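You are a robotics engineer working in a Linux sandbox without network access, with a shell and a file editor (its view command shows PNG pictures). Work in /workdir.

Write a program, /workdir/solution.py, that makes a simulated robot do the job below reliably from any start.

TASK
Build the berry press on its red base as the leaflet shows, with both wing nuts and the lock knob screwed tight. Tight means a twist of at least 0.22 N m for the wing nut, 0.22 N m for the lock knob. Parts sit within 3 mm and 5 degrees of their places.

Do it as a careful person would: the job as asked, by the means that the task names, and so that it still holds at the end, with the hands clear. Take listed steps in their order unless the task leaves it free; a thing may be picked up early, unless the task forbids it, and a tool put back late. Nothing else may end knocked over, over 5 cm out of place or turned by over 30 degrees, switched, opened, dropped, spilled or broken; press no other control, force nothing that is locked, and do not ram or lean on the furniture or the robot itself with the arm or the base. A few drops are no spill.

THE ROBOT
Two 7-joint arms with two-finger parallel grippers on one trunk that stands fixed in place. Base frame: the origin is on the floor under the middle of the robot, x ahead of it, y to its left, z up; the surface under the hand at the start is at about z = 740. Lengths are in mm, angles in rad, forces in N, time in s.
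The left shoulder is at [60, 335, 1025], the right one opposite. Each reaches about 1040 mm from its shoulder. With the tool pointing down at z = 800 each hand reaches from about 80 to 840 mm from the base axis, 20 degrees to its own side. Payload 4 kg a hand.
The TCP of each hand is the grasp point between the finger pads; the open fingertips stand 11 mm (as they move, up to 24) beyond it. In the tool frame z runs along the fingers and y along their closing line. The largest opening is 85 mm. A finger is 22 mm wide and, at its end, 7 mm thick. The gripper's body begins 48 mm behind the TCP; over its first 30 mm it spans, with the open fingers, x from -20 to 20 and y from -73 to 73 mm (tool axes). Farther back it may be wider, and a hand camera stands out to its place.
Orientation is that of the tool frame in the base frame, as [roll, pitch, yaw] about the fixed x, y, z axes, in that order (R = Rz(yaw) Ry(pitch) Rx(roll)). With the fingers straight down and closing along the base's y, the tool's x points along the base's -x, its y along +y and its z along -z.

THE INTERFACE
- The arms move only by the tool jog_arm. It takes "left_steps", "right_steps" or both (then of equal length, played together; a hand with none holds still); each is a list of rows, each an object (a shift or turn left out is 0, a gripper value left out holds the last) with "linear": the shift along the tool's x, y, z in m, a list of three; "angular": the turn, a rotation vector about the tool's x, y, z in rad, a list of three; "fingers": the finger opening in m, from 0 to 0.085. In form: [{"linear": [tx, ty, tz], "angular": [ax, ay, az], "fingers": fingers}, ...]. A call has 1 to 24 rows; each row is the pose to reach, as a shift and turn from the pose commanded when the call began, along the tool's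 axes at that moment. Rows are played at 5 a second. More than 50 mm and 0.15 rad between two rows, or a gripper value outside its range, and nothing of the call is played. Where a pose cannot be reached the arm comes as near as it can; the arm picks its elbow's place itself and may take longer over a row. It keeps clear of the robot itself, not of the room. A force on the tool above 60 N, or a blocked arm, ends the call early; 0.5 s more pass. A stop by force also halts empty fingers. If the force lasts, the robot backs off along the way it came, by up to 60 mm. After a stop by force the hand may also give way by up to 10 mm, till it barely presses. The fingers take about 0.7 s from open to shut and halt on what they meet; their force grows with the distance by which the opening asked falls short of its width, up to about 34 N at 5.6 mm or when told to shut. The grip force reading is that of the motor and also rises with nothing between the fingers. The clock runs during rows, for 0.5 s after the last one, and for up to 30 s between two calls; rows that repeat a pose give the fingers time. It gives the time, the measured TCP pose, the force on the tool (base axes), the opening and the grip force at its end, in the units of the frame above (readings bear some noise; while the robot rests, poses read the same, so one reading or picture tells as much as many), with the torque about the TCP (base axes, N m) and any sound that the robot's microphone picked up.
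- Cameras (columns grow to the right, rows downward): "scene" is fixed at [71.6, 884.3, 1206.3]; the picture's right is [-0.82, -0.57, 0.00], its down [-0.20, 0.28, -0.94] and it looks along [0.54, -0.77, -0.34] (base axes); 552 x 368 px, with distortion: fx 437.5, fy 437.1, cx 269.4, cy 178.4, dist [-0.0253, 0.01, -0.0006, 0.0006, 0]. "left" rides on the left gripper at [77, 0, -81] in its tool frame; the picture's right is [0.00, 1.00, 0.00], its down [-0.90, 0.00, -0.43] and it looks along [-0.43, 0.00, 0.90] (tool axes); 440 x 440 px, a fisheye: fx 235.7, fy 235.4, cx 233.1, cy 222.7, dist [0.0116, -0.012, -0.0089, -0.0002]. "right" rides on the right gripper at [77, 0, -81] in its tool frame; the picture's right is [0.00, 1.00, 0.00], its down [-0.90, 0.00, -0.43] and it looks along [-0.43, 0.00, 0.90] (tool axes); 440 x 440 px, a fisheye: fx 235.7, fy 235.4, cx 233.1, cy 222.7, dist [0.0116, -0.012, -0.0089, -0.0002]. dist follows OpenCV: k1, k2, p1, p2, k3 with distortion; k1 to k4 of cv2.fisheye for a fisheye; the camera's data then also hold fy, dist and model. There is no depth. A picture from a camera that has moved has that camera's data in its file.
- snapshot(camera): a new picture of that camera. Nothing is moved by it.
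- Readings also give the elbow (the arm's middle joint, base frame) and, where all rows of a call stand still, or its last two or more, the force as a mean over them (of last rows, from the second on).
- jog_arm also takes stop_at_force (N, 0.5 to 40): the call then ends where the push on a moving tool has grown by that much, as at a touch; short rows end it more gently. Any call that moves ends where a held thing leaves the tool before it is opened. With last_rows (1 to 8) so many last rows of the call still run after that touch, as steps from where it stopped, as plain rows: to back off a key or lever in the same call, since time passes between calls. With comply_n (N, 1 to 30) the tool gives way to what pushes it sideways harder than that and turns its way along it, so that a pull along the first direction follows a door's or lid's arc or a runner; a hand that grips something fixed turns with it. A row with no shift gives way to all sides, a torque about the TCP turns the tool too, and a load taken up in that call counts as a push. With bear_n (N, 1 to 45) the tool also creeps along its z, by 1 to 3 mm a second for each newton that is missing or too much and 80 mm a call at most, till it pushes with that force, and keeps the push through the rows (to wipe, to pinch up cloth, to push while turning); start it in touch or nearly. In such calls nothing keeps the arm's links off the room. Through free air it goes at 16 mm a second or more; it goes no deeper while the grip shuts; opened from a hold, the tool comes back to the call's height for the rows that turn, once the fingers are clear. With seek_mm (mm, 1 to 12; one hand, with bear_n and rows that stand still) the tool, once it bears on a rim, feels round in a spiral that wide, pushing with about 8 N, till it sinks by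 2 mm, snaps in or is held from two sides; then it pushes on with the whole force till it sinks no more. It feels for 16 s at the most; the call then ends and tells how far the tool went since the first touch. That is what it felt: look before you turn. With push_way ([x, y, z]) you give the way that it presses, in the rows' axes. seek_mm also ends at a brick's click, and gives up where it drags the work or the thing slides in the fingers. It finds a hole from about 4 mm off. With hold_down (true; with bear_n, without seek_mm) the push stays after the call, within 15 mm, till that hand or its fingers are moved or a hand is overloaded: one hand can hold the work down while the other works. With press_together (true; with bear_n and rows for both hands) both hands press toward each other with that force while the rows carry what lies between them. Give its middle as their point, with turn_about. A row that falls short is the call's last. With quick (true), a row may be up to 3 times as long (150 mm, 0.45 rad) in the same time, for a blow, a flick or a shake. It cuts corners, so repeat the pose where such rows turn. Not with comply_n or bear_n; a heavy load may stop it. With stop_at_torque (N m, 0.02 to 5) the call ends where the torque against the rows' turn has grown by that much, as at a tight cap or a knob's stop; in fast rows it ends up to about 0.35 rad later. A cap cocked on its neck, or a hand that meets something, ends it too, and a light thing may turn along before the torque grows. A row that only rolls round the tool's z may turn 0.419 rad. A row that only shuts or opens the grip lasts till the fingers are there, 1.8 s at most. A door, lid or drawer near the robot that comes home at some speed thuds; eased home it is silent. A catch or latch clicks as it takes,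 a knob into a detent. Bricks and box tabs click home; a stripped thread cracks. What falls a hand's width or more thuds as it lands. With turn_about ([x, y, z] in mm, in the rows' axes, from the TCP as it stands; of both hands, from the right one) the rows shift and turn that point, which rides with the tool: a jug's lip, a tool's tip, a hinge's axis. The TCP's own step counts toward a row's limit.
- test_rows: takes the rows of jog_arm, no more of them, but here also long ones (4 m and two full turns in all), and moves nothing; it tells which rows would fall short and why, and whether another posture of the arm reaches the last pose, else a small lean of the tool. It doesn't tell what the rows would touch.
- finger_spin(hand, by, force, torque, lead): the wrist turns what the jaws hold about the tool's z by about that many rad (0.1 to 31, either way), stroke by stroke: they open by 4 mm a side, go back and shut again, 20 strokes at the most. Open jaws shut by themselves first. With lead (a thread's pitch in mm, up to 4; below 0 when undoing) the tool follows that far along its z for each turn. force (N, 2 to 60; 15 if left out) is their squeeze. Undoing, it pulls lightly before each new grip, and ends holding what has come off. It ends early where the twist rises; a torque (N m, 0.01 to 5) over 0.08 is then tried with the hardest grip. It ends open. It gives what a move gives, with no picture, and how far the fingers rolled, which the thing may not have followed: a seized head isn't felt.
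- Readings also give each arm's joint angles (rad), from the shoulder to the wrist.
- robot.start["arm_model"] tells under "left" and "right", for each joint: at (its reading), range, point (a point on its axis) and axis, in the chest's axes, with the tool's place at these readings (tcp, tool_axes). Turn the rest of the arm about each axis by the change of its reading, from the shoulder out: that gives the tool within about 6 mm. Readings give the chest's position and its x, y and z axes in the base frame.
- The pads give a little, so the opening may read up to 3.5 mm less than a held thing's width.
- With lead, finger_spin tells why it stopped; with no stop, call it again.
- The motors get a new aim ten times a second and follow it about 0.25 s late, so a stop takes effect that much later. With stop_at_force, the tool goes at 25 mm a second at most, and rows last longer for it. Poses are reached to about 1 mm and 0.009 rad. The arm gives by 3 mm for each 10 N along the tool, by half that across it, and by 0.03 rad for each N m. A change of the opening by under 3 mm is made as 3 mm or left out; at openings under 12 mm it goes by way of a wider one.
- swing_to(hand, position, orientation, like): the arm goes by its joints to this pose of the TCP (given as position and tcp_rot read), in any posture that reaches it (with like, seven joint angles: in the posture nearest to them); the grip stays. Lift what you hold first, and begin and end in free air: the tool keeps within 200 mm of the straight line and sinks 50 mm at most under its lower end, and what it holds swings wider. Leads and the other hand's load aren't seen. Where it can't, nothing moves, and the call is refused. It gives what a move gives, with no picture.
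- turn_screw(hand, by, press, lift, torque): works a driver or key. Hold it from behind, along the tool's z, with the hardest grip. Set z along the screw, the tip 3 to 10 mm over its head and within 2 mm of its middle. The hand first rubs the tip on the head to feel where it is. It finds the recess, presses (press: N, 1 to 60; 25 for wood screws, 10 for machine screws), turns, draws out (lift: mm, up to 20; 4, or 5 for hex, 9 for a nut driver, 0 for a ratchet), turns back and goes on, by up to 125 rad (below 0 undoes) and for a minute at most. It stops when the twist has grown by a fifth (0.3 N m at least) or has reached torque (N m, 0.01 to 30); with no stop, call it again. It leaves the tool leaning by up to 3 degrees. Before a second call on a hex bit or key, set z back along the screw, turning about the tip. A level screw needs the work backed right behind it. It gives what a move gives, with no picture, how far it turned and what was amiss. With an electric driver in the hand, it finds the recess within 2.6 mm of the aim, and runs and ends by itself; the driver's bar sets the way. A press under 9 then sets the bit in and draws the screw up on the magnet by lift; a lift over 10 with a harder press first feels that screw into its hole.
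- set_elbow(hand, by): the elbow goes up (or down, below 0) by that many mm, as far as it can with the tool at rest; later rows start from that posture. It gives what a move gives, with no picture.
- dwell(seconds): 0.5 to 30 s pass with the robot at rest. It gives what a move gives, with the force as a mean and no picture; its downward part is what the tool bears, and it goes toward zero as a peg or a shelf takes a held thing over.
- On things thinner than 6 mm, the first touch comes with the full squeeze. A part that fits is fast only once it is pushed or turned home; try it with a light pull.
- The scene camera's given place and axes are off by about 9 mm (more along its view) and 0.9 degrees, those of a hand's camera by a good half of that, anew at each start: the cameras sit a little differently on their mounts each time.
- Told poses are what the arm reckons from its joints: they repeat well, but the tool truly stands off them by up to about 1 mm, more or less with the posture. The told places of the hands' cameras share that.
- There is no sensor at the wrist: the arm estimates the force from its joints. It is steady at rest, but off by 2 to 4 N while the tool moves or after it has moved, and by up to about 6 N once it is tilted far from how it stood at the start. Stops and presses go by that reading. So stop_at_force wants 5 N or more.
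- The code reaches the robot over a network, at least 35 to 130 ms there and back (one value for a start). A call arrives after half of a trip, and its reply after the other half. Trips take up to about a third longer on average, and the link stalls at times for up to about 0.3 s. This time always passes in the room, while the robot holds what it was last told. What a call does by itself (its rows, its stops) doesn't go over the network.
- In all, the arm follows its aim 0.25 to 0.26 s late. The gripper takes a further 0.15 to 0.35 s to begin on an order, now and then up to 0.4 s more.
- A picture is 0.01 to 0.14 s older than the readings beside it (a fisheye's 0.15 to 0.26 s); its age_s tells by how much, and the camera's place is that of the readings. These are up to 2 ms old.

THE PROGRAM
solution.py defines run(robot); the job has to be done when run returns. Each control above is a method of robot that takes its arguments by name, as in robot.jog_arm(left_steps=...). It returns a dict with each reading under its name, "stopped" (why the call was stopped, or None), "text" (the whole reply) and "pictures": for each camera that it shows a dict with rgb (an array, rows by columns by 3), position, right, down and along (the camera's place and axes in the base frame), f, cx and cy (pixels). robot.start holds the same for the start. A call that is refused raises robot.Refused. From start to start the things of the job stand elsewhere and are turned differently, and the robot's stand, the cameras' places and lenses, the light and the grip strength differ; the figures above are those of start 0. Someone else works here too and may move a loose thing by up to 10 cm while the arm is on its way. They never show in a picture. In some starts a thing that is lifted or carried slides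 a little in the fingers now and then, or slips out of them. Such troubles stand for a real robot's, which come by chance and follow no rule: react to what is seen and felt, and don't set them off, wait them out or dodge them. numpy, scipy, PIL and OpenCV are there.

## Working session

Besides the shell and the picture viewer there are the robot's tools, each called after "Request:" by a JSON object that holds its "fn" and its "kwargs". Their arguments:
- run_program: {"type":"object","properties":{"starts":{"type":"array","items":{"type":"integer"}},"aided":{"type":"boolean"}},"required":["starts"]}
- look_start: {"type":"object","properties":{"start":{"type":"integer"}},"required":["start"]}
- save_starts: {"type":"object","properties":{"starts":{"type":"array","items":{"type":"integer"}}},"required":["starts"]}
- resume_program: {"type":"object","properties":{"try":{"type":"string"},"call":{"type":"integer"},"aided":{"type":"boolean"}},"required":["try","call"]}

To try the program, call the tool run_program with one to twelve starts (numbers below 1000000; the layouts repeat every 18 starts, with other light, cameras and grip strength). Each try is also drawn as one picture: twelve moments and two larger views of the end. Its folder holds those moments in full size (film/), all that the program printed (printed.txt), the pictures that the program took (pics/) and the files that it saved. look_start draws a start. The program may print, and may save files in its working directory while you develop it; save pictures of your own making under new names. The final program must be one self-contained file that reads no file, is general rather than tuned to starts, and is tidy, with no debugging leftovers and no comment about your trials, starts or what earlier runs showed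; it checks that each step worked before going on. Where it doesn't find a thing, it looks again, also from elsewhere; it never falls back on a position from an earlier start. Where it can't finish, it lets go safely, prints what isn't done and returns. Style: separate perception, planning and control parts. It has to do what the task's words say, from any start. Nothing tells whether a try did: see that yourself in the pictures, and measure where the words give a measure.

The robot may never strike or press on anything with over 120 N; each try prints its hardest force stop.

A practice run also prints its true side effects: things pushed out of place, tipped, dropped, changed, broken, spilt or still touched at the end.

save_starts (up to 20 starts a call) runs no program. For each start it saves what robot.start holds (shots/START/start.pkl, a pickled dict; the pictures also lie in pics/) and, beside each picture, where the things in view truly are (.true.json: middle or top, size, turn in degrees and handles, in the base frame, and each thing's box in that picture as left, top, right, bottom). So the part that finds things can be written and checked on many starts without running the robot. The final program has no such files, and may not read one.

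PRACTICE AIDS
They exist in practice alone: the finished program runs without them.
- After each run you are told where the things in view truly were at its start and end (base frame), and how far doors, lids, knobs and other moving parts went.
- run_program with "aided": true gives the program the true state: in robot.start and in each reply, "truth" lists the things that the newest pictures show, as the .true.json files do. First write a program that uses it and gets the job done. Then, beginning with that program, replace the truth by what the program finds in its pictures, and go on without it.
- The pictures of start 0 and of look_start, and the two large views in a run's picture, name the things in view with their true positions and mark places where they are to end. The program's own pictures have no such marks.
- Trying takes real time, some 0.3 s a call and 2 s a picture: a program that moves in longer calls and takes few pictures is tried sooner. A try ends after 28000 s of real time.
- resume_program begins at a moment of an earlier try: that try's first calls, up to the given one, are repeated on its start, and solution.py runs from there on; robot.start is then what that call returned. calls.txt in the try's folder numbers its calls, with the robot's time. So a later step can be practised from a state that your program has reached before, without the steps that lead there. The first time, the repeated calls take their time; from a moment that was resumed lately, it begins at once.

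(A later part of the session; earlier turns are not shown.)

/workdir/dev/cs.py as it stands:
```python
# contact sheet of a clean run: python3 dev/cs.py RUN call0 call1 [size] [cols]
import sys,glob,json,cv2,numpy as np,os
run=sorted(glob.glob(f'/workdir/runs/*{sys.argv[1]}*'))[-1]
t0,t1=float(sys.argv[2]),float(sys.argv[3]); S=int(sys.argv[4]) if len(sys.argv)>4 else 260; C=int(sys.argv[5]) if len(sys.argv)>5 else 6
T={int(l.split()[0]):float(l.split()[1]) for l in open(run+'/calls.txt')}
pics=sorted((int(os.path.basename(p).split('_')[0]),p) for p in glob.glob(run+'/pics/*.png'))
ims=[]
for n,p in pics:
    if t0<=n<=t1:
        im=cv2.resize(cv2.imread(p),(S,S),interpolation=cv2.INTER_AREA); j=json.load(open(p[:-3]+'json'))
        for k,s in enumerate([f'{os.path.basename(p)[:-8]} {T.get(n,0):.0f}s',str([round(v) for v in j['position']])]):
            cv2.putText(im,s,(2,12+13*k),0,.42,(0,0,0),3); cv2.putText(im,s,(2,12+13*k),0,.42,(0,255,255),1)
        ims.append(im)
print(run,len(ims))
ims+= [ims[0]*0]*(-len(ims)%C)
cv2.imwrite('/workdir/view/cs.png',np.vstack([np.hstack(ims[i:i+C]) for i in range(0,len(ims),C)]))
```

View /workdir/view/cs.png

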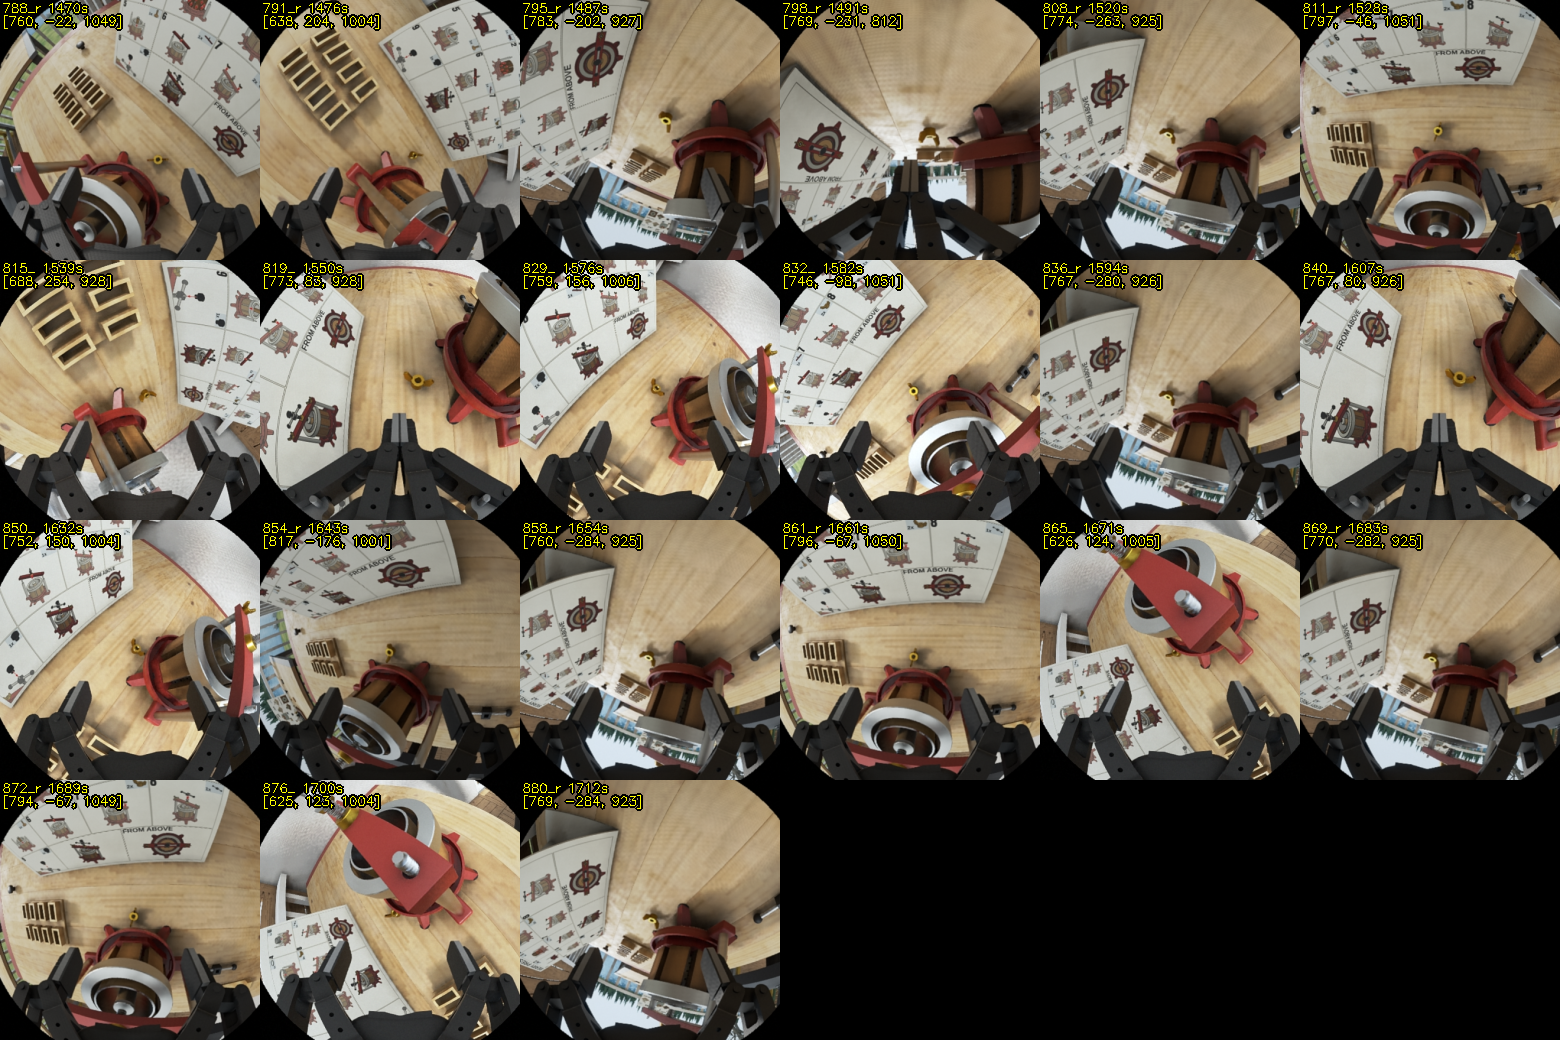

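View /workdir/runs/019_start4018/film.png

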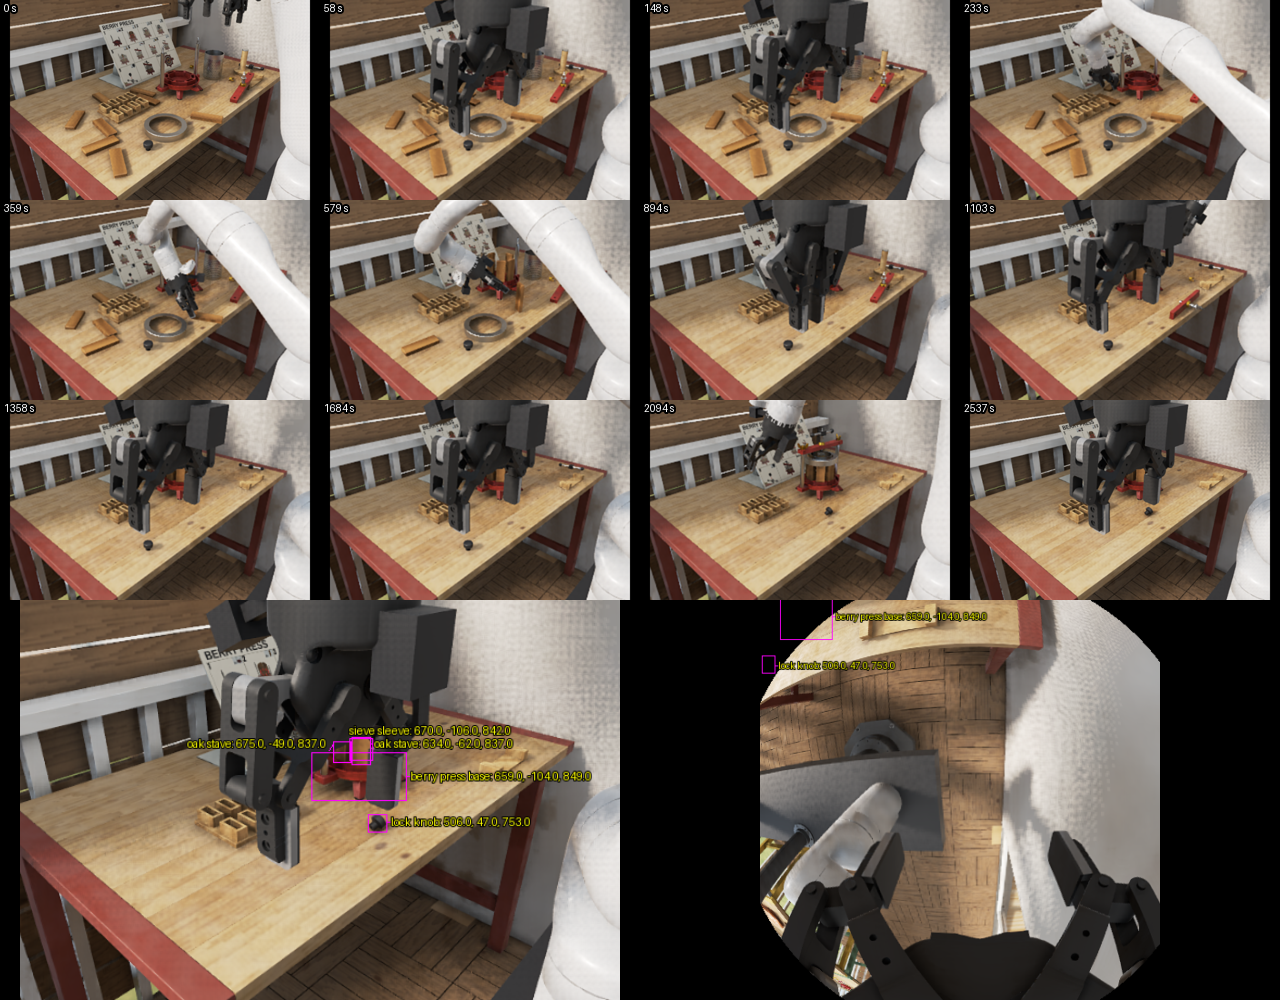

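View /workdir/runs/019_start4020/film.png

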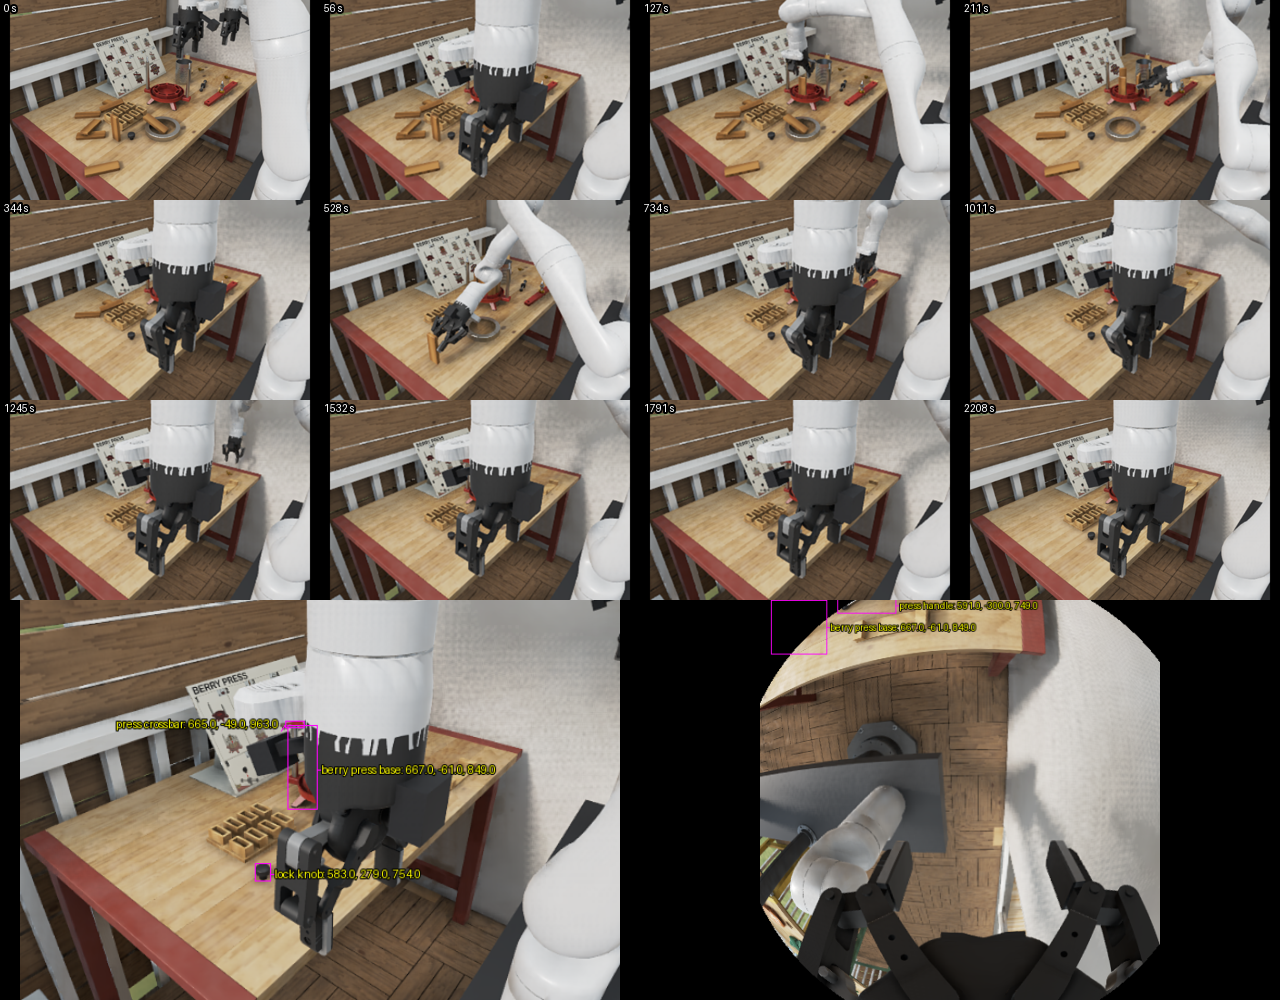

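View /workdir/runs/019_start4024/film.png

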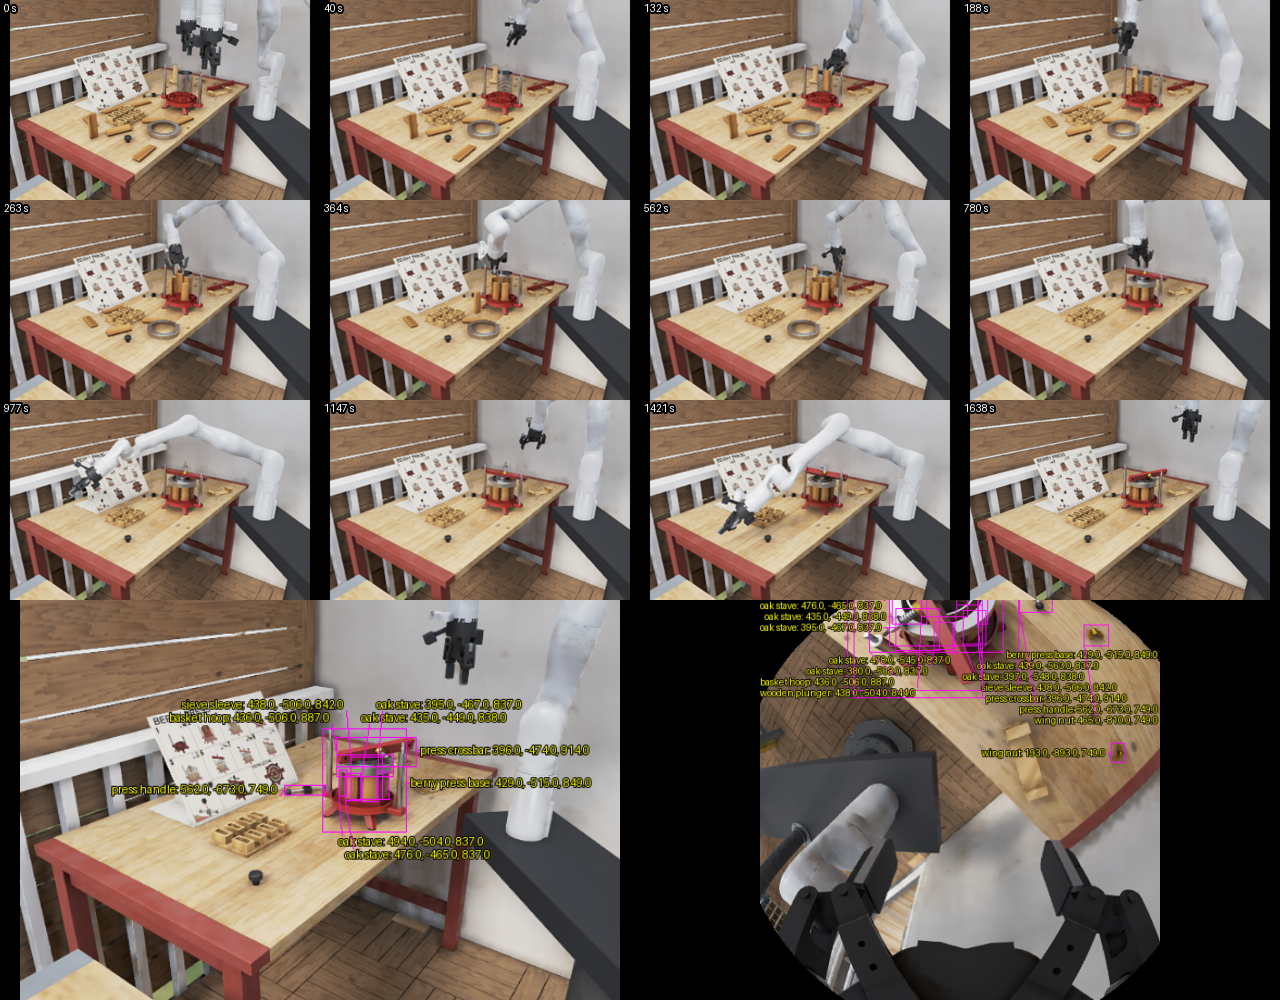

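```bash
cd /workdir && for r in 4018 4020 4024; do ls runs/019_start$r/pics | grep png | sort -n | tr '\n' ' ' | sed 's/\.png//g; s/_right/r/g; s/_left/l/g' | tail -c 700; echo; done; python3 dev/cs.py 019_start4018 1060 1200 300 5
```

```text
80r 883r 892r 897r 901r 906r 909r 1056r 1059r 1068r 1071r 1076r 1081r 1084r 1098r 1103r 1108l 1111l 1120l 1125l 1128l 1132l 1136l 1141l 1144l 1147l 1152l 1161l 1165l 1172l 1177l 1180l 1183l 1187l 1192l 1195l 1198l 1202l 1207l 1210l 1213l 1217l 1220l 1223l 1226l 1230r 1233r 1236r 1239r 1242r 1245r 1248r 1251r 1254r 1257r 1260r 1263r 1267l 1270l 1273l 1276l 1281r 1284r 1287r 1290r 1293r 1296r 1299r 1303r 1307r 1310r 1313r 1318l 1321l 1324l 1327l 1330l 1334r 1337r 1340r 1343r 1346r 1349r 1353r 1356r 1360r 1363r 1369r 1374l 1377l 1380l 1383l 1386l 1390r 1393r 1396r 1399r 1402r 1405r 1408r 1411r 1414r 1418l 1422l 1425l 1428l 1432r 1435r 1438r 1441r 1444r 1447r 1450r 1454r 1458r 1461r 1464r 1469l 
l 781r 791r 797r 800r 803r 807r 817r 823r 827r 830r 833r 843r 846r 849r 852r 864r 867r 870r 874r 883r 886r 890r 895r 898r 989r 993l 996l 999l 1002l 1006r 1009r 1012r 1015r 1018r 1021r 1024r 1028r 1031r 1034r 1037r 1042l 1045l 1048l 1051l 1054l 1058r 1061r 1064r 1067r 1070r 1073r 1077r 1080r 1083r 1086r 1089r 1094l 1097l 1100l 1103l 1106l 1110r 1113r 1116r 1119r 1122r 1125r 1128r 1132r 1135r 1138r 1141r 1146l 1149l 1152l 1155l 1158l 1162r 1165r 1168r 1171r 1174r 1177r 1180r 1183r 1186r 1190r 1193r 1198l 1201l 1204l 1207l 1210l 1214r 1217r 1220r 1223r 1226r 1229r 1232r 1235r 1238r 1241r 1244r 1250l 1253l 1256l 1259l 1262l 1266r 1269r 1272r 1275r 1278r 1281r 1284r 1287r 1290r 1294r 1297r 1302l 
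434r 439r 444r 447r 457r 460r 466r 471r 475r 485r 488r 492r 496r 505r 508r 514r 519r 523r 532r 535r 540r 543r 548r 554r 557r 560r 563r 566r 569r 572r 575r 579r 582r 585r 588r 591r 594r 597r 600r 605r 608r 611r 614r 617r 620r 623r 626r 629r 632r 636r 639r 642r 646r 649r 653r 656r 661r 664r 668r 672r 677r 680r 684r 687r 697r 701r 705l 710r 713r 716r 719r 722r 725r 728r 732r 735r 738r 741r 745r 748r 751r 755r 758r 761r 764r 767r 770r 773r 776r 779r 782r 785r 792r 795r 798r 801r 804r 807r 810r 813r 816r 819r 822r 825r 828r 831r 835r 838r 841r 844r 847r 851r 854r 857r 861r 871r 874r 877r 881r 886r 889r 896l 901l 904l 908r 911r 914r 917r 920r 923r 926r 929r 932r 935r 939r 942r 945r 948r 951r 954r 
/workdir/runs/019_start4018 28
```

View /workdir/view/cs.png

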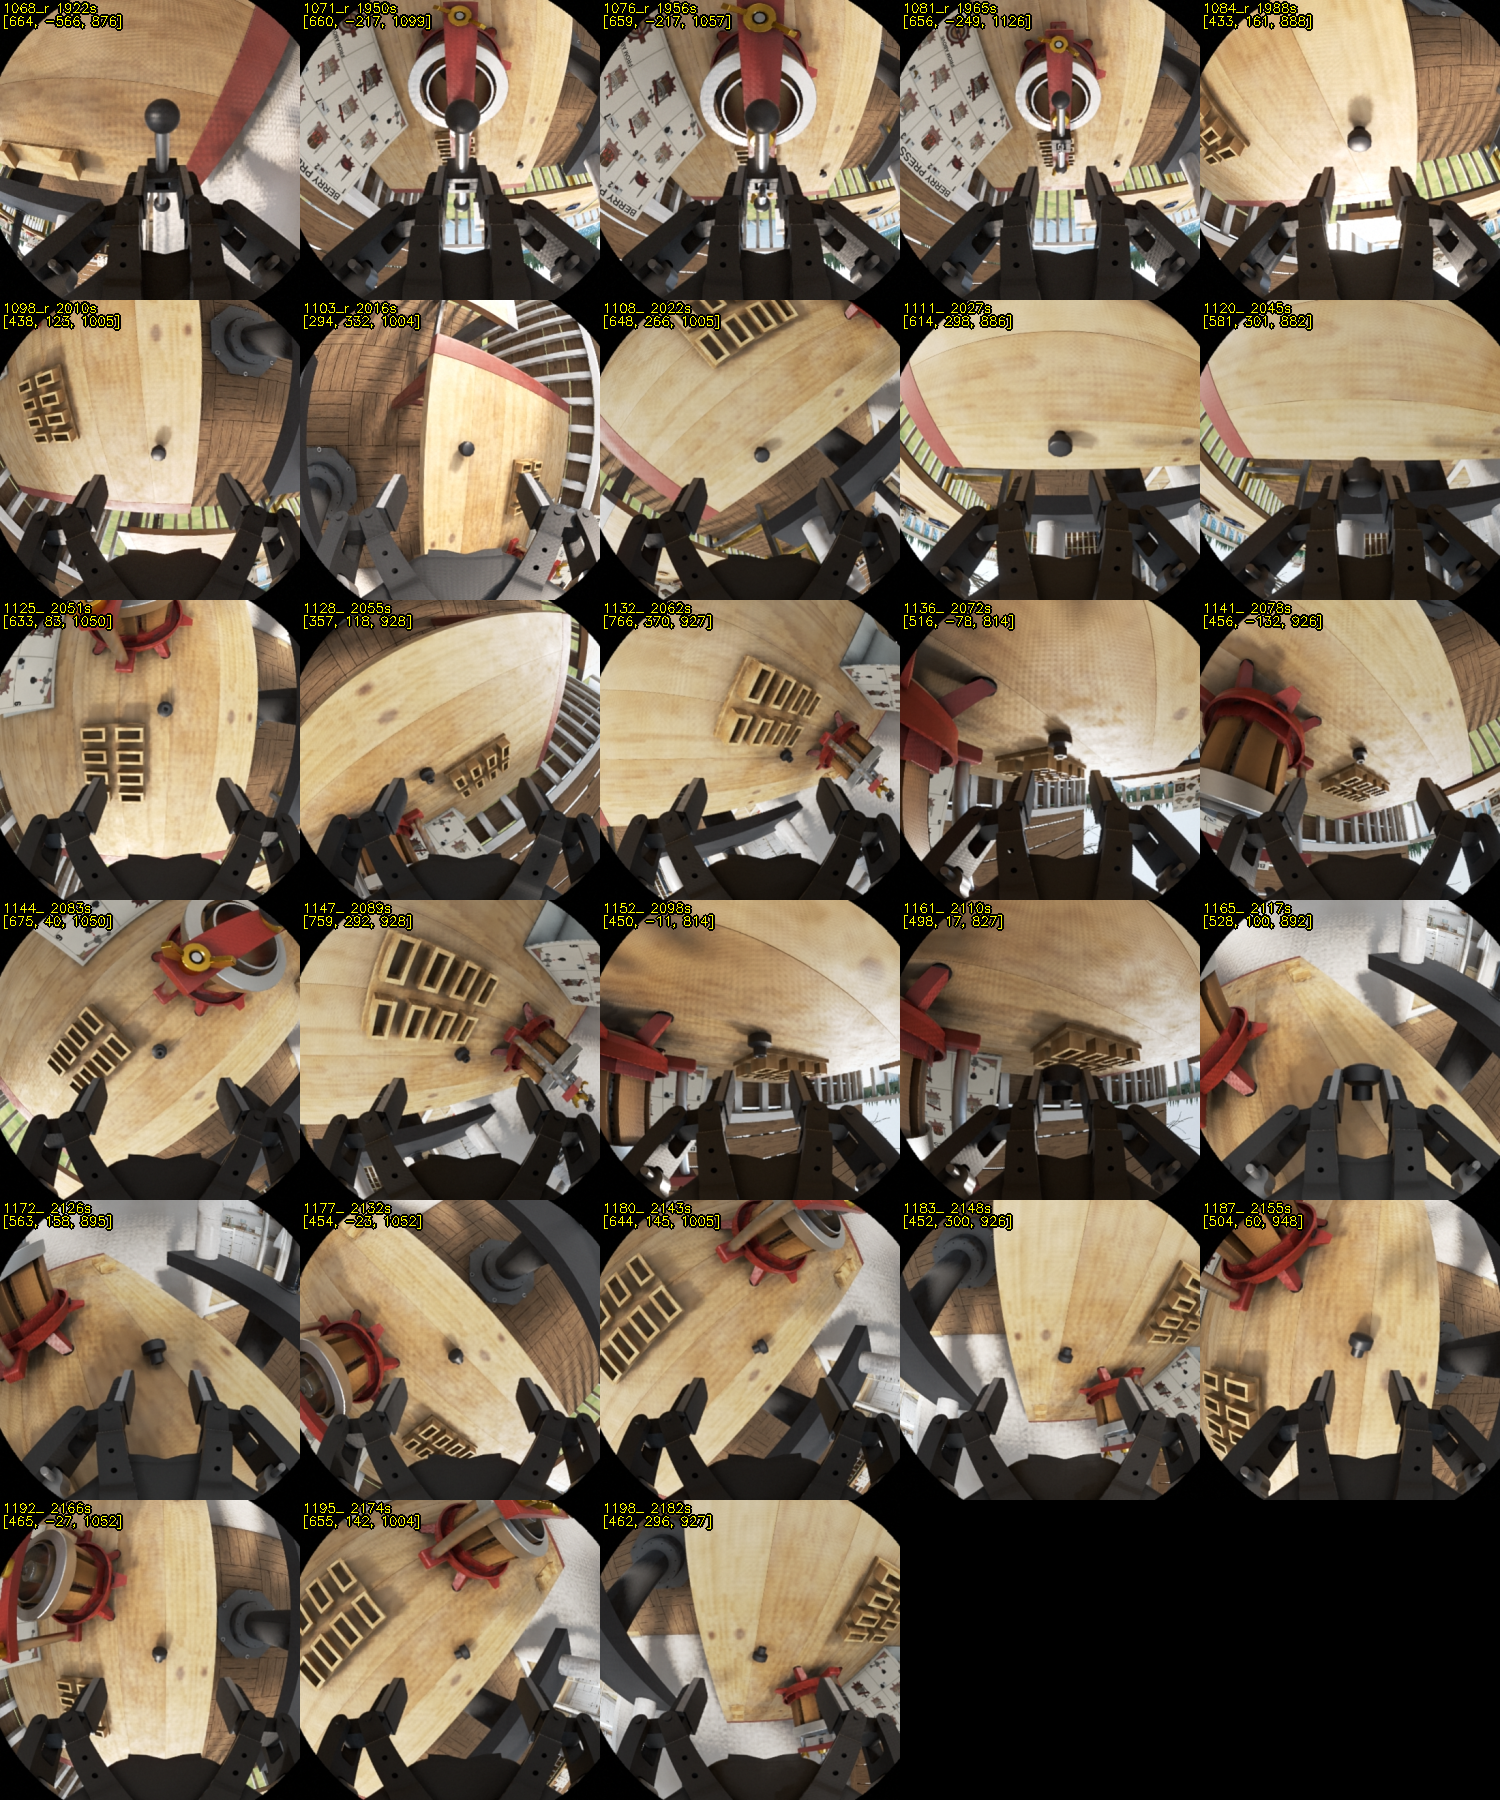

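```bash
cd /workdir && python3 dev/cs.py 019_start4020 640 1003 260 6 && cp view/cs.png view/cs1.png && python3 dev/cs.py 019_start4024 510 580 300 5
```

```text
/workdir/runs/019_start4020 35
/workdir/runs/019_start4024 17
```

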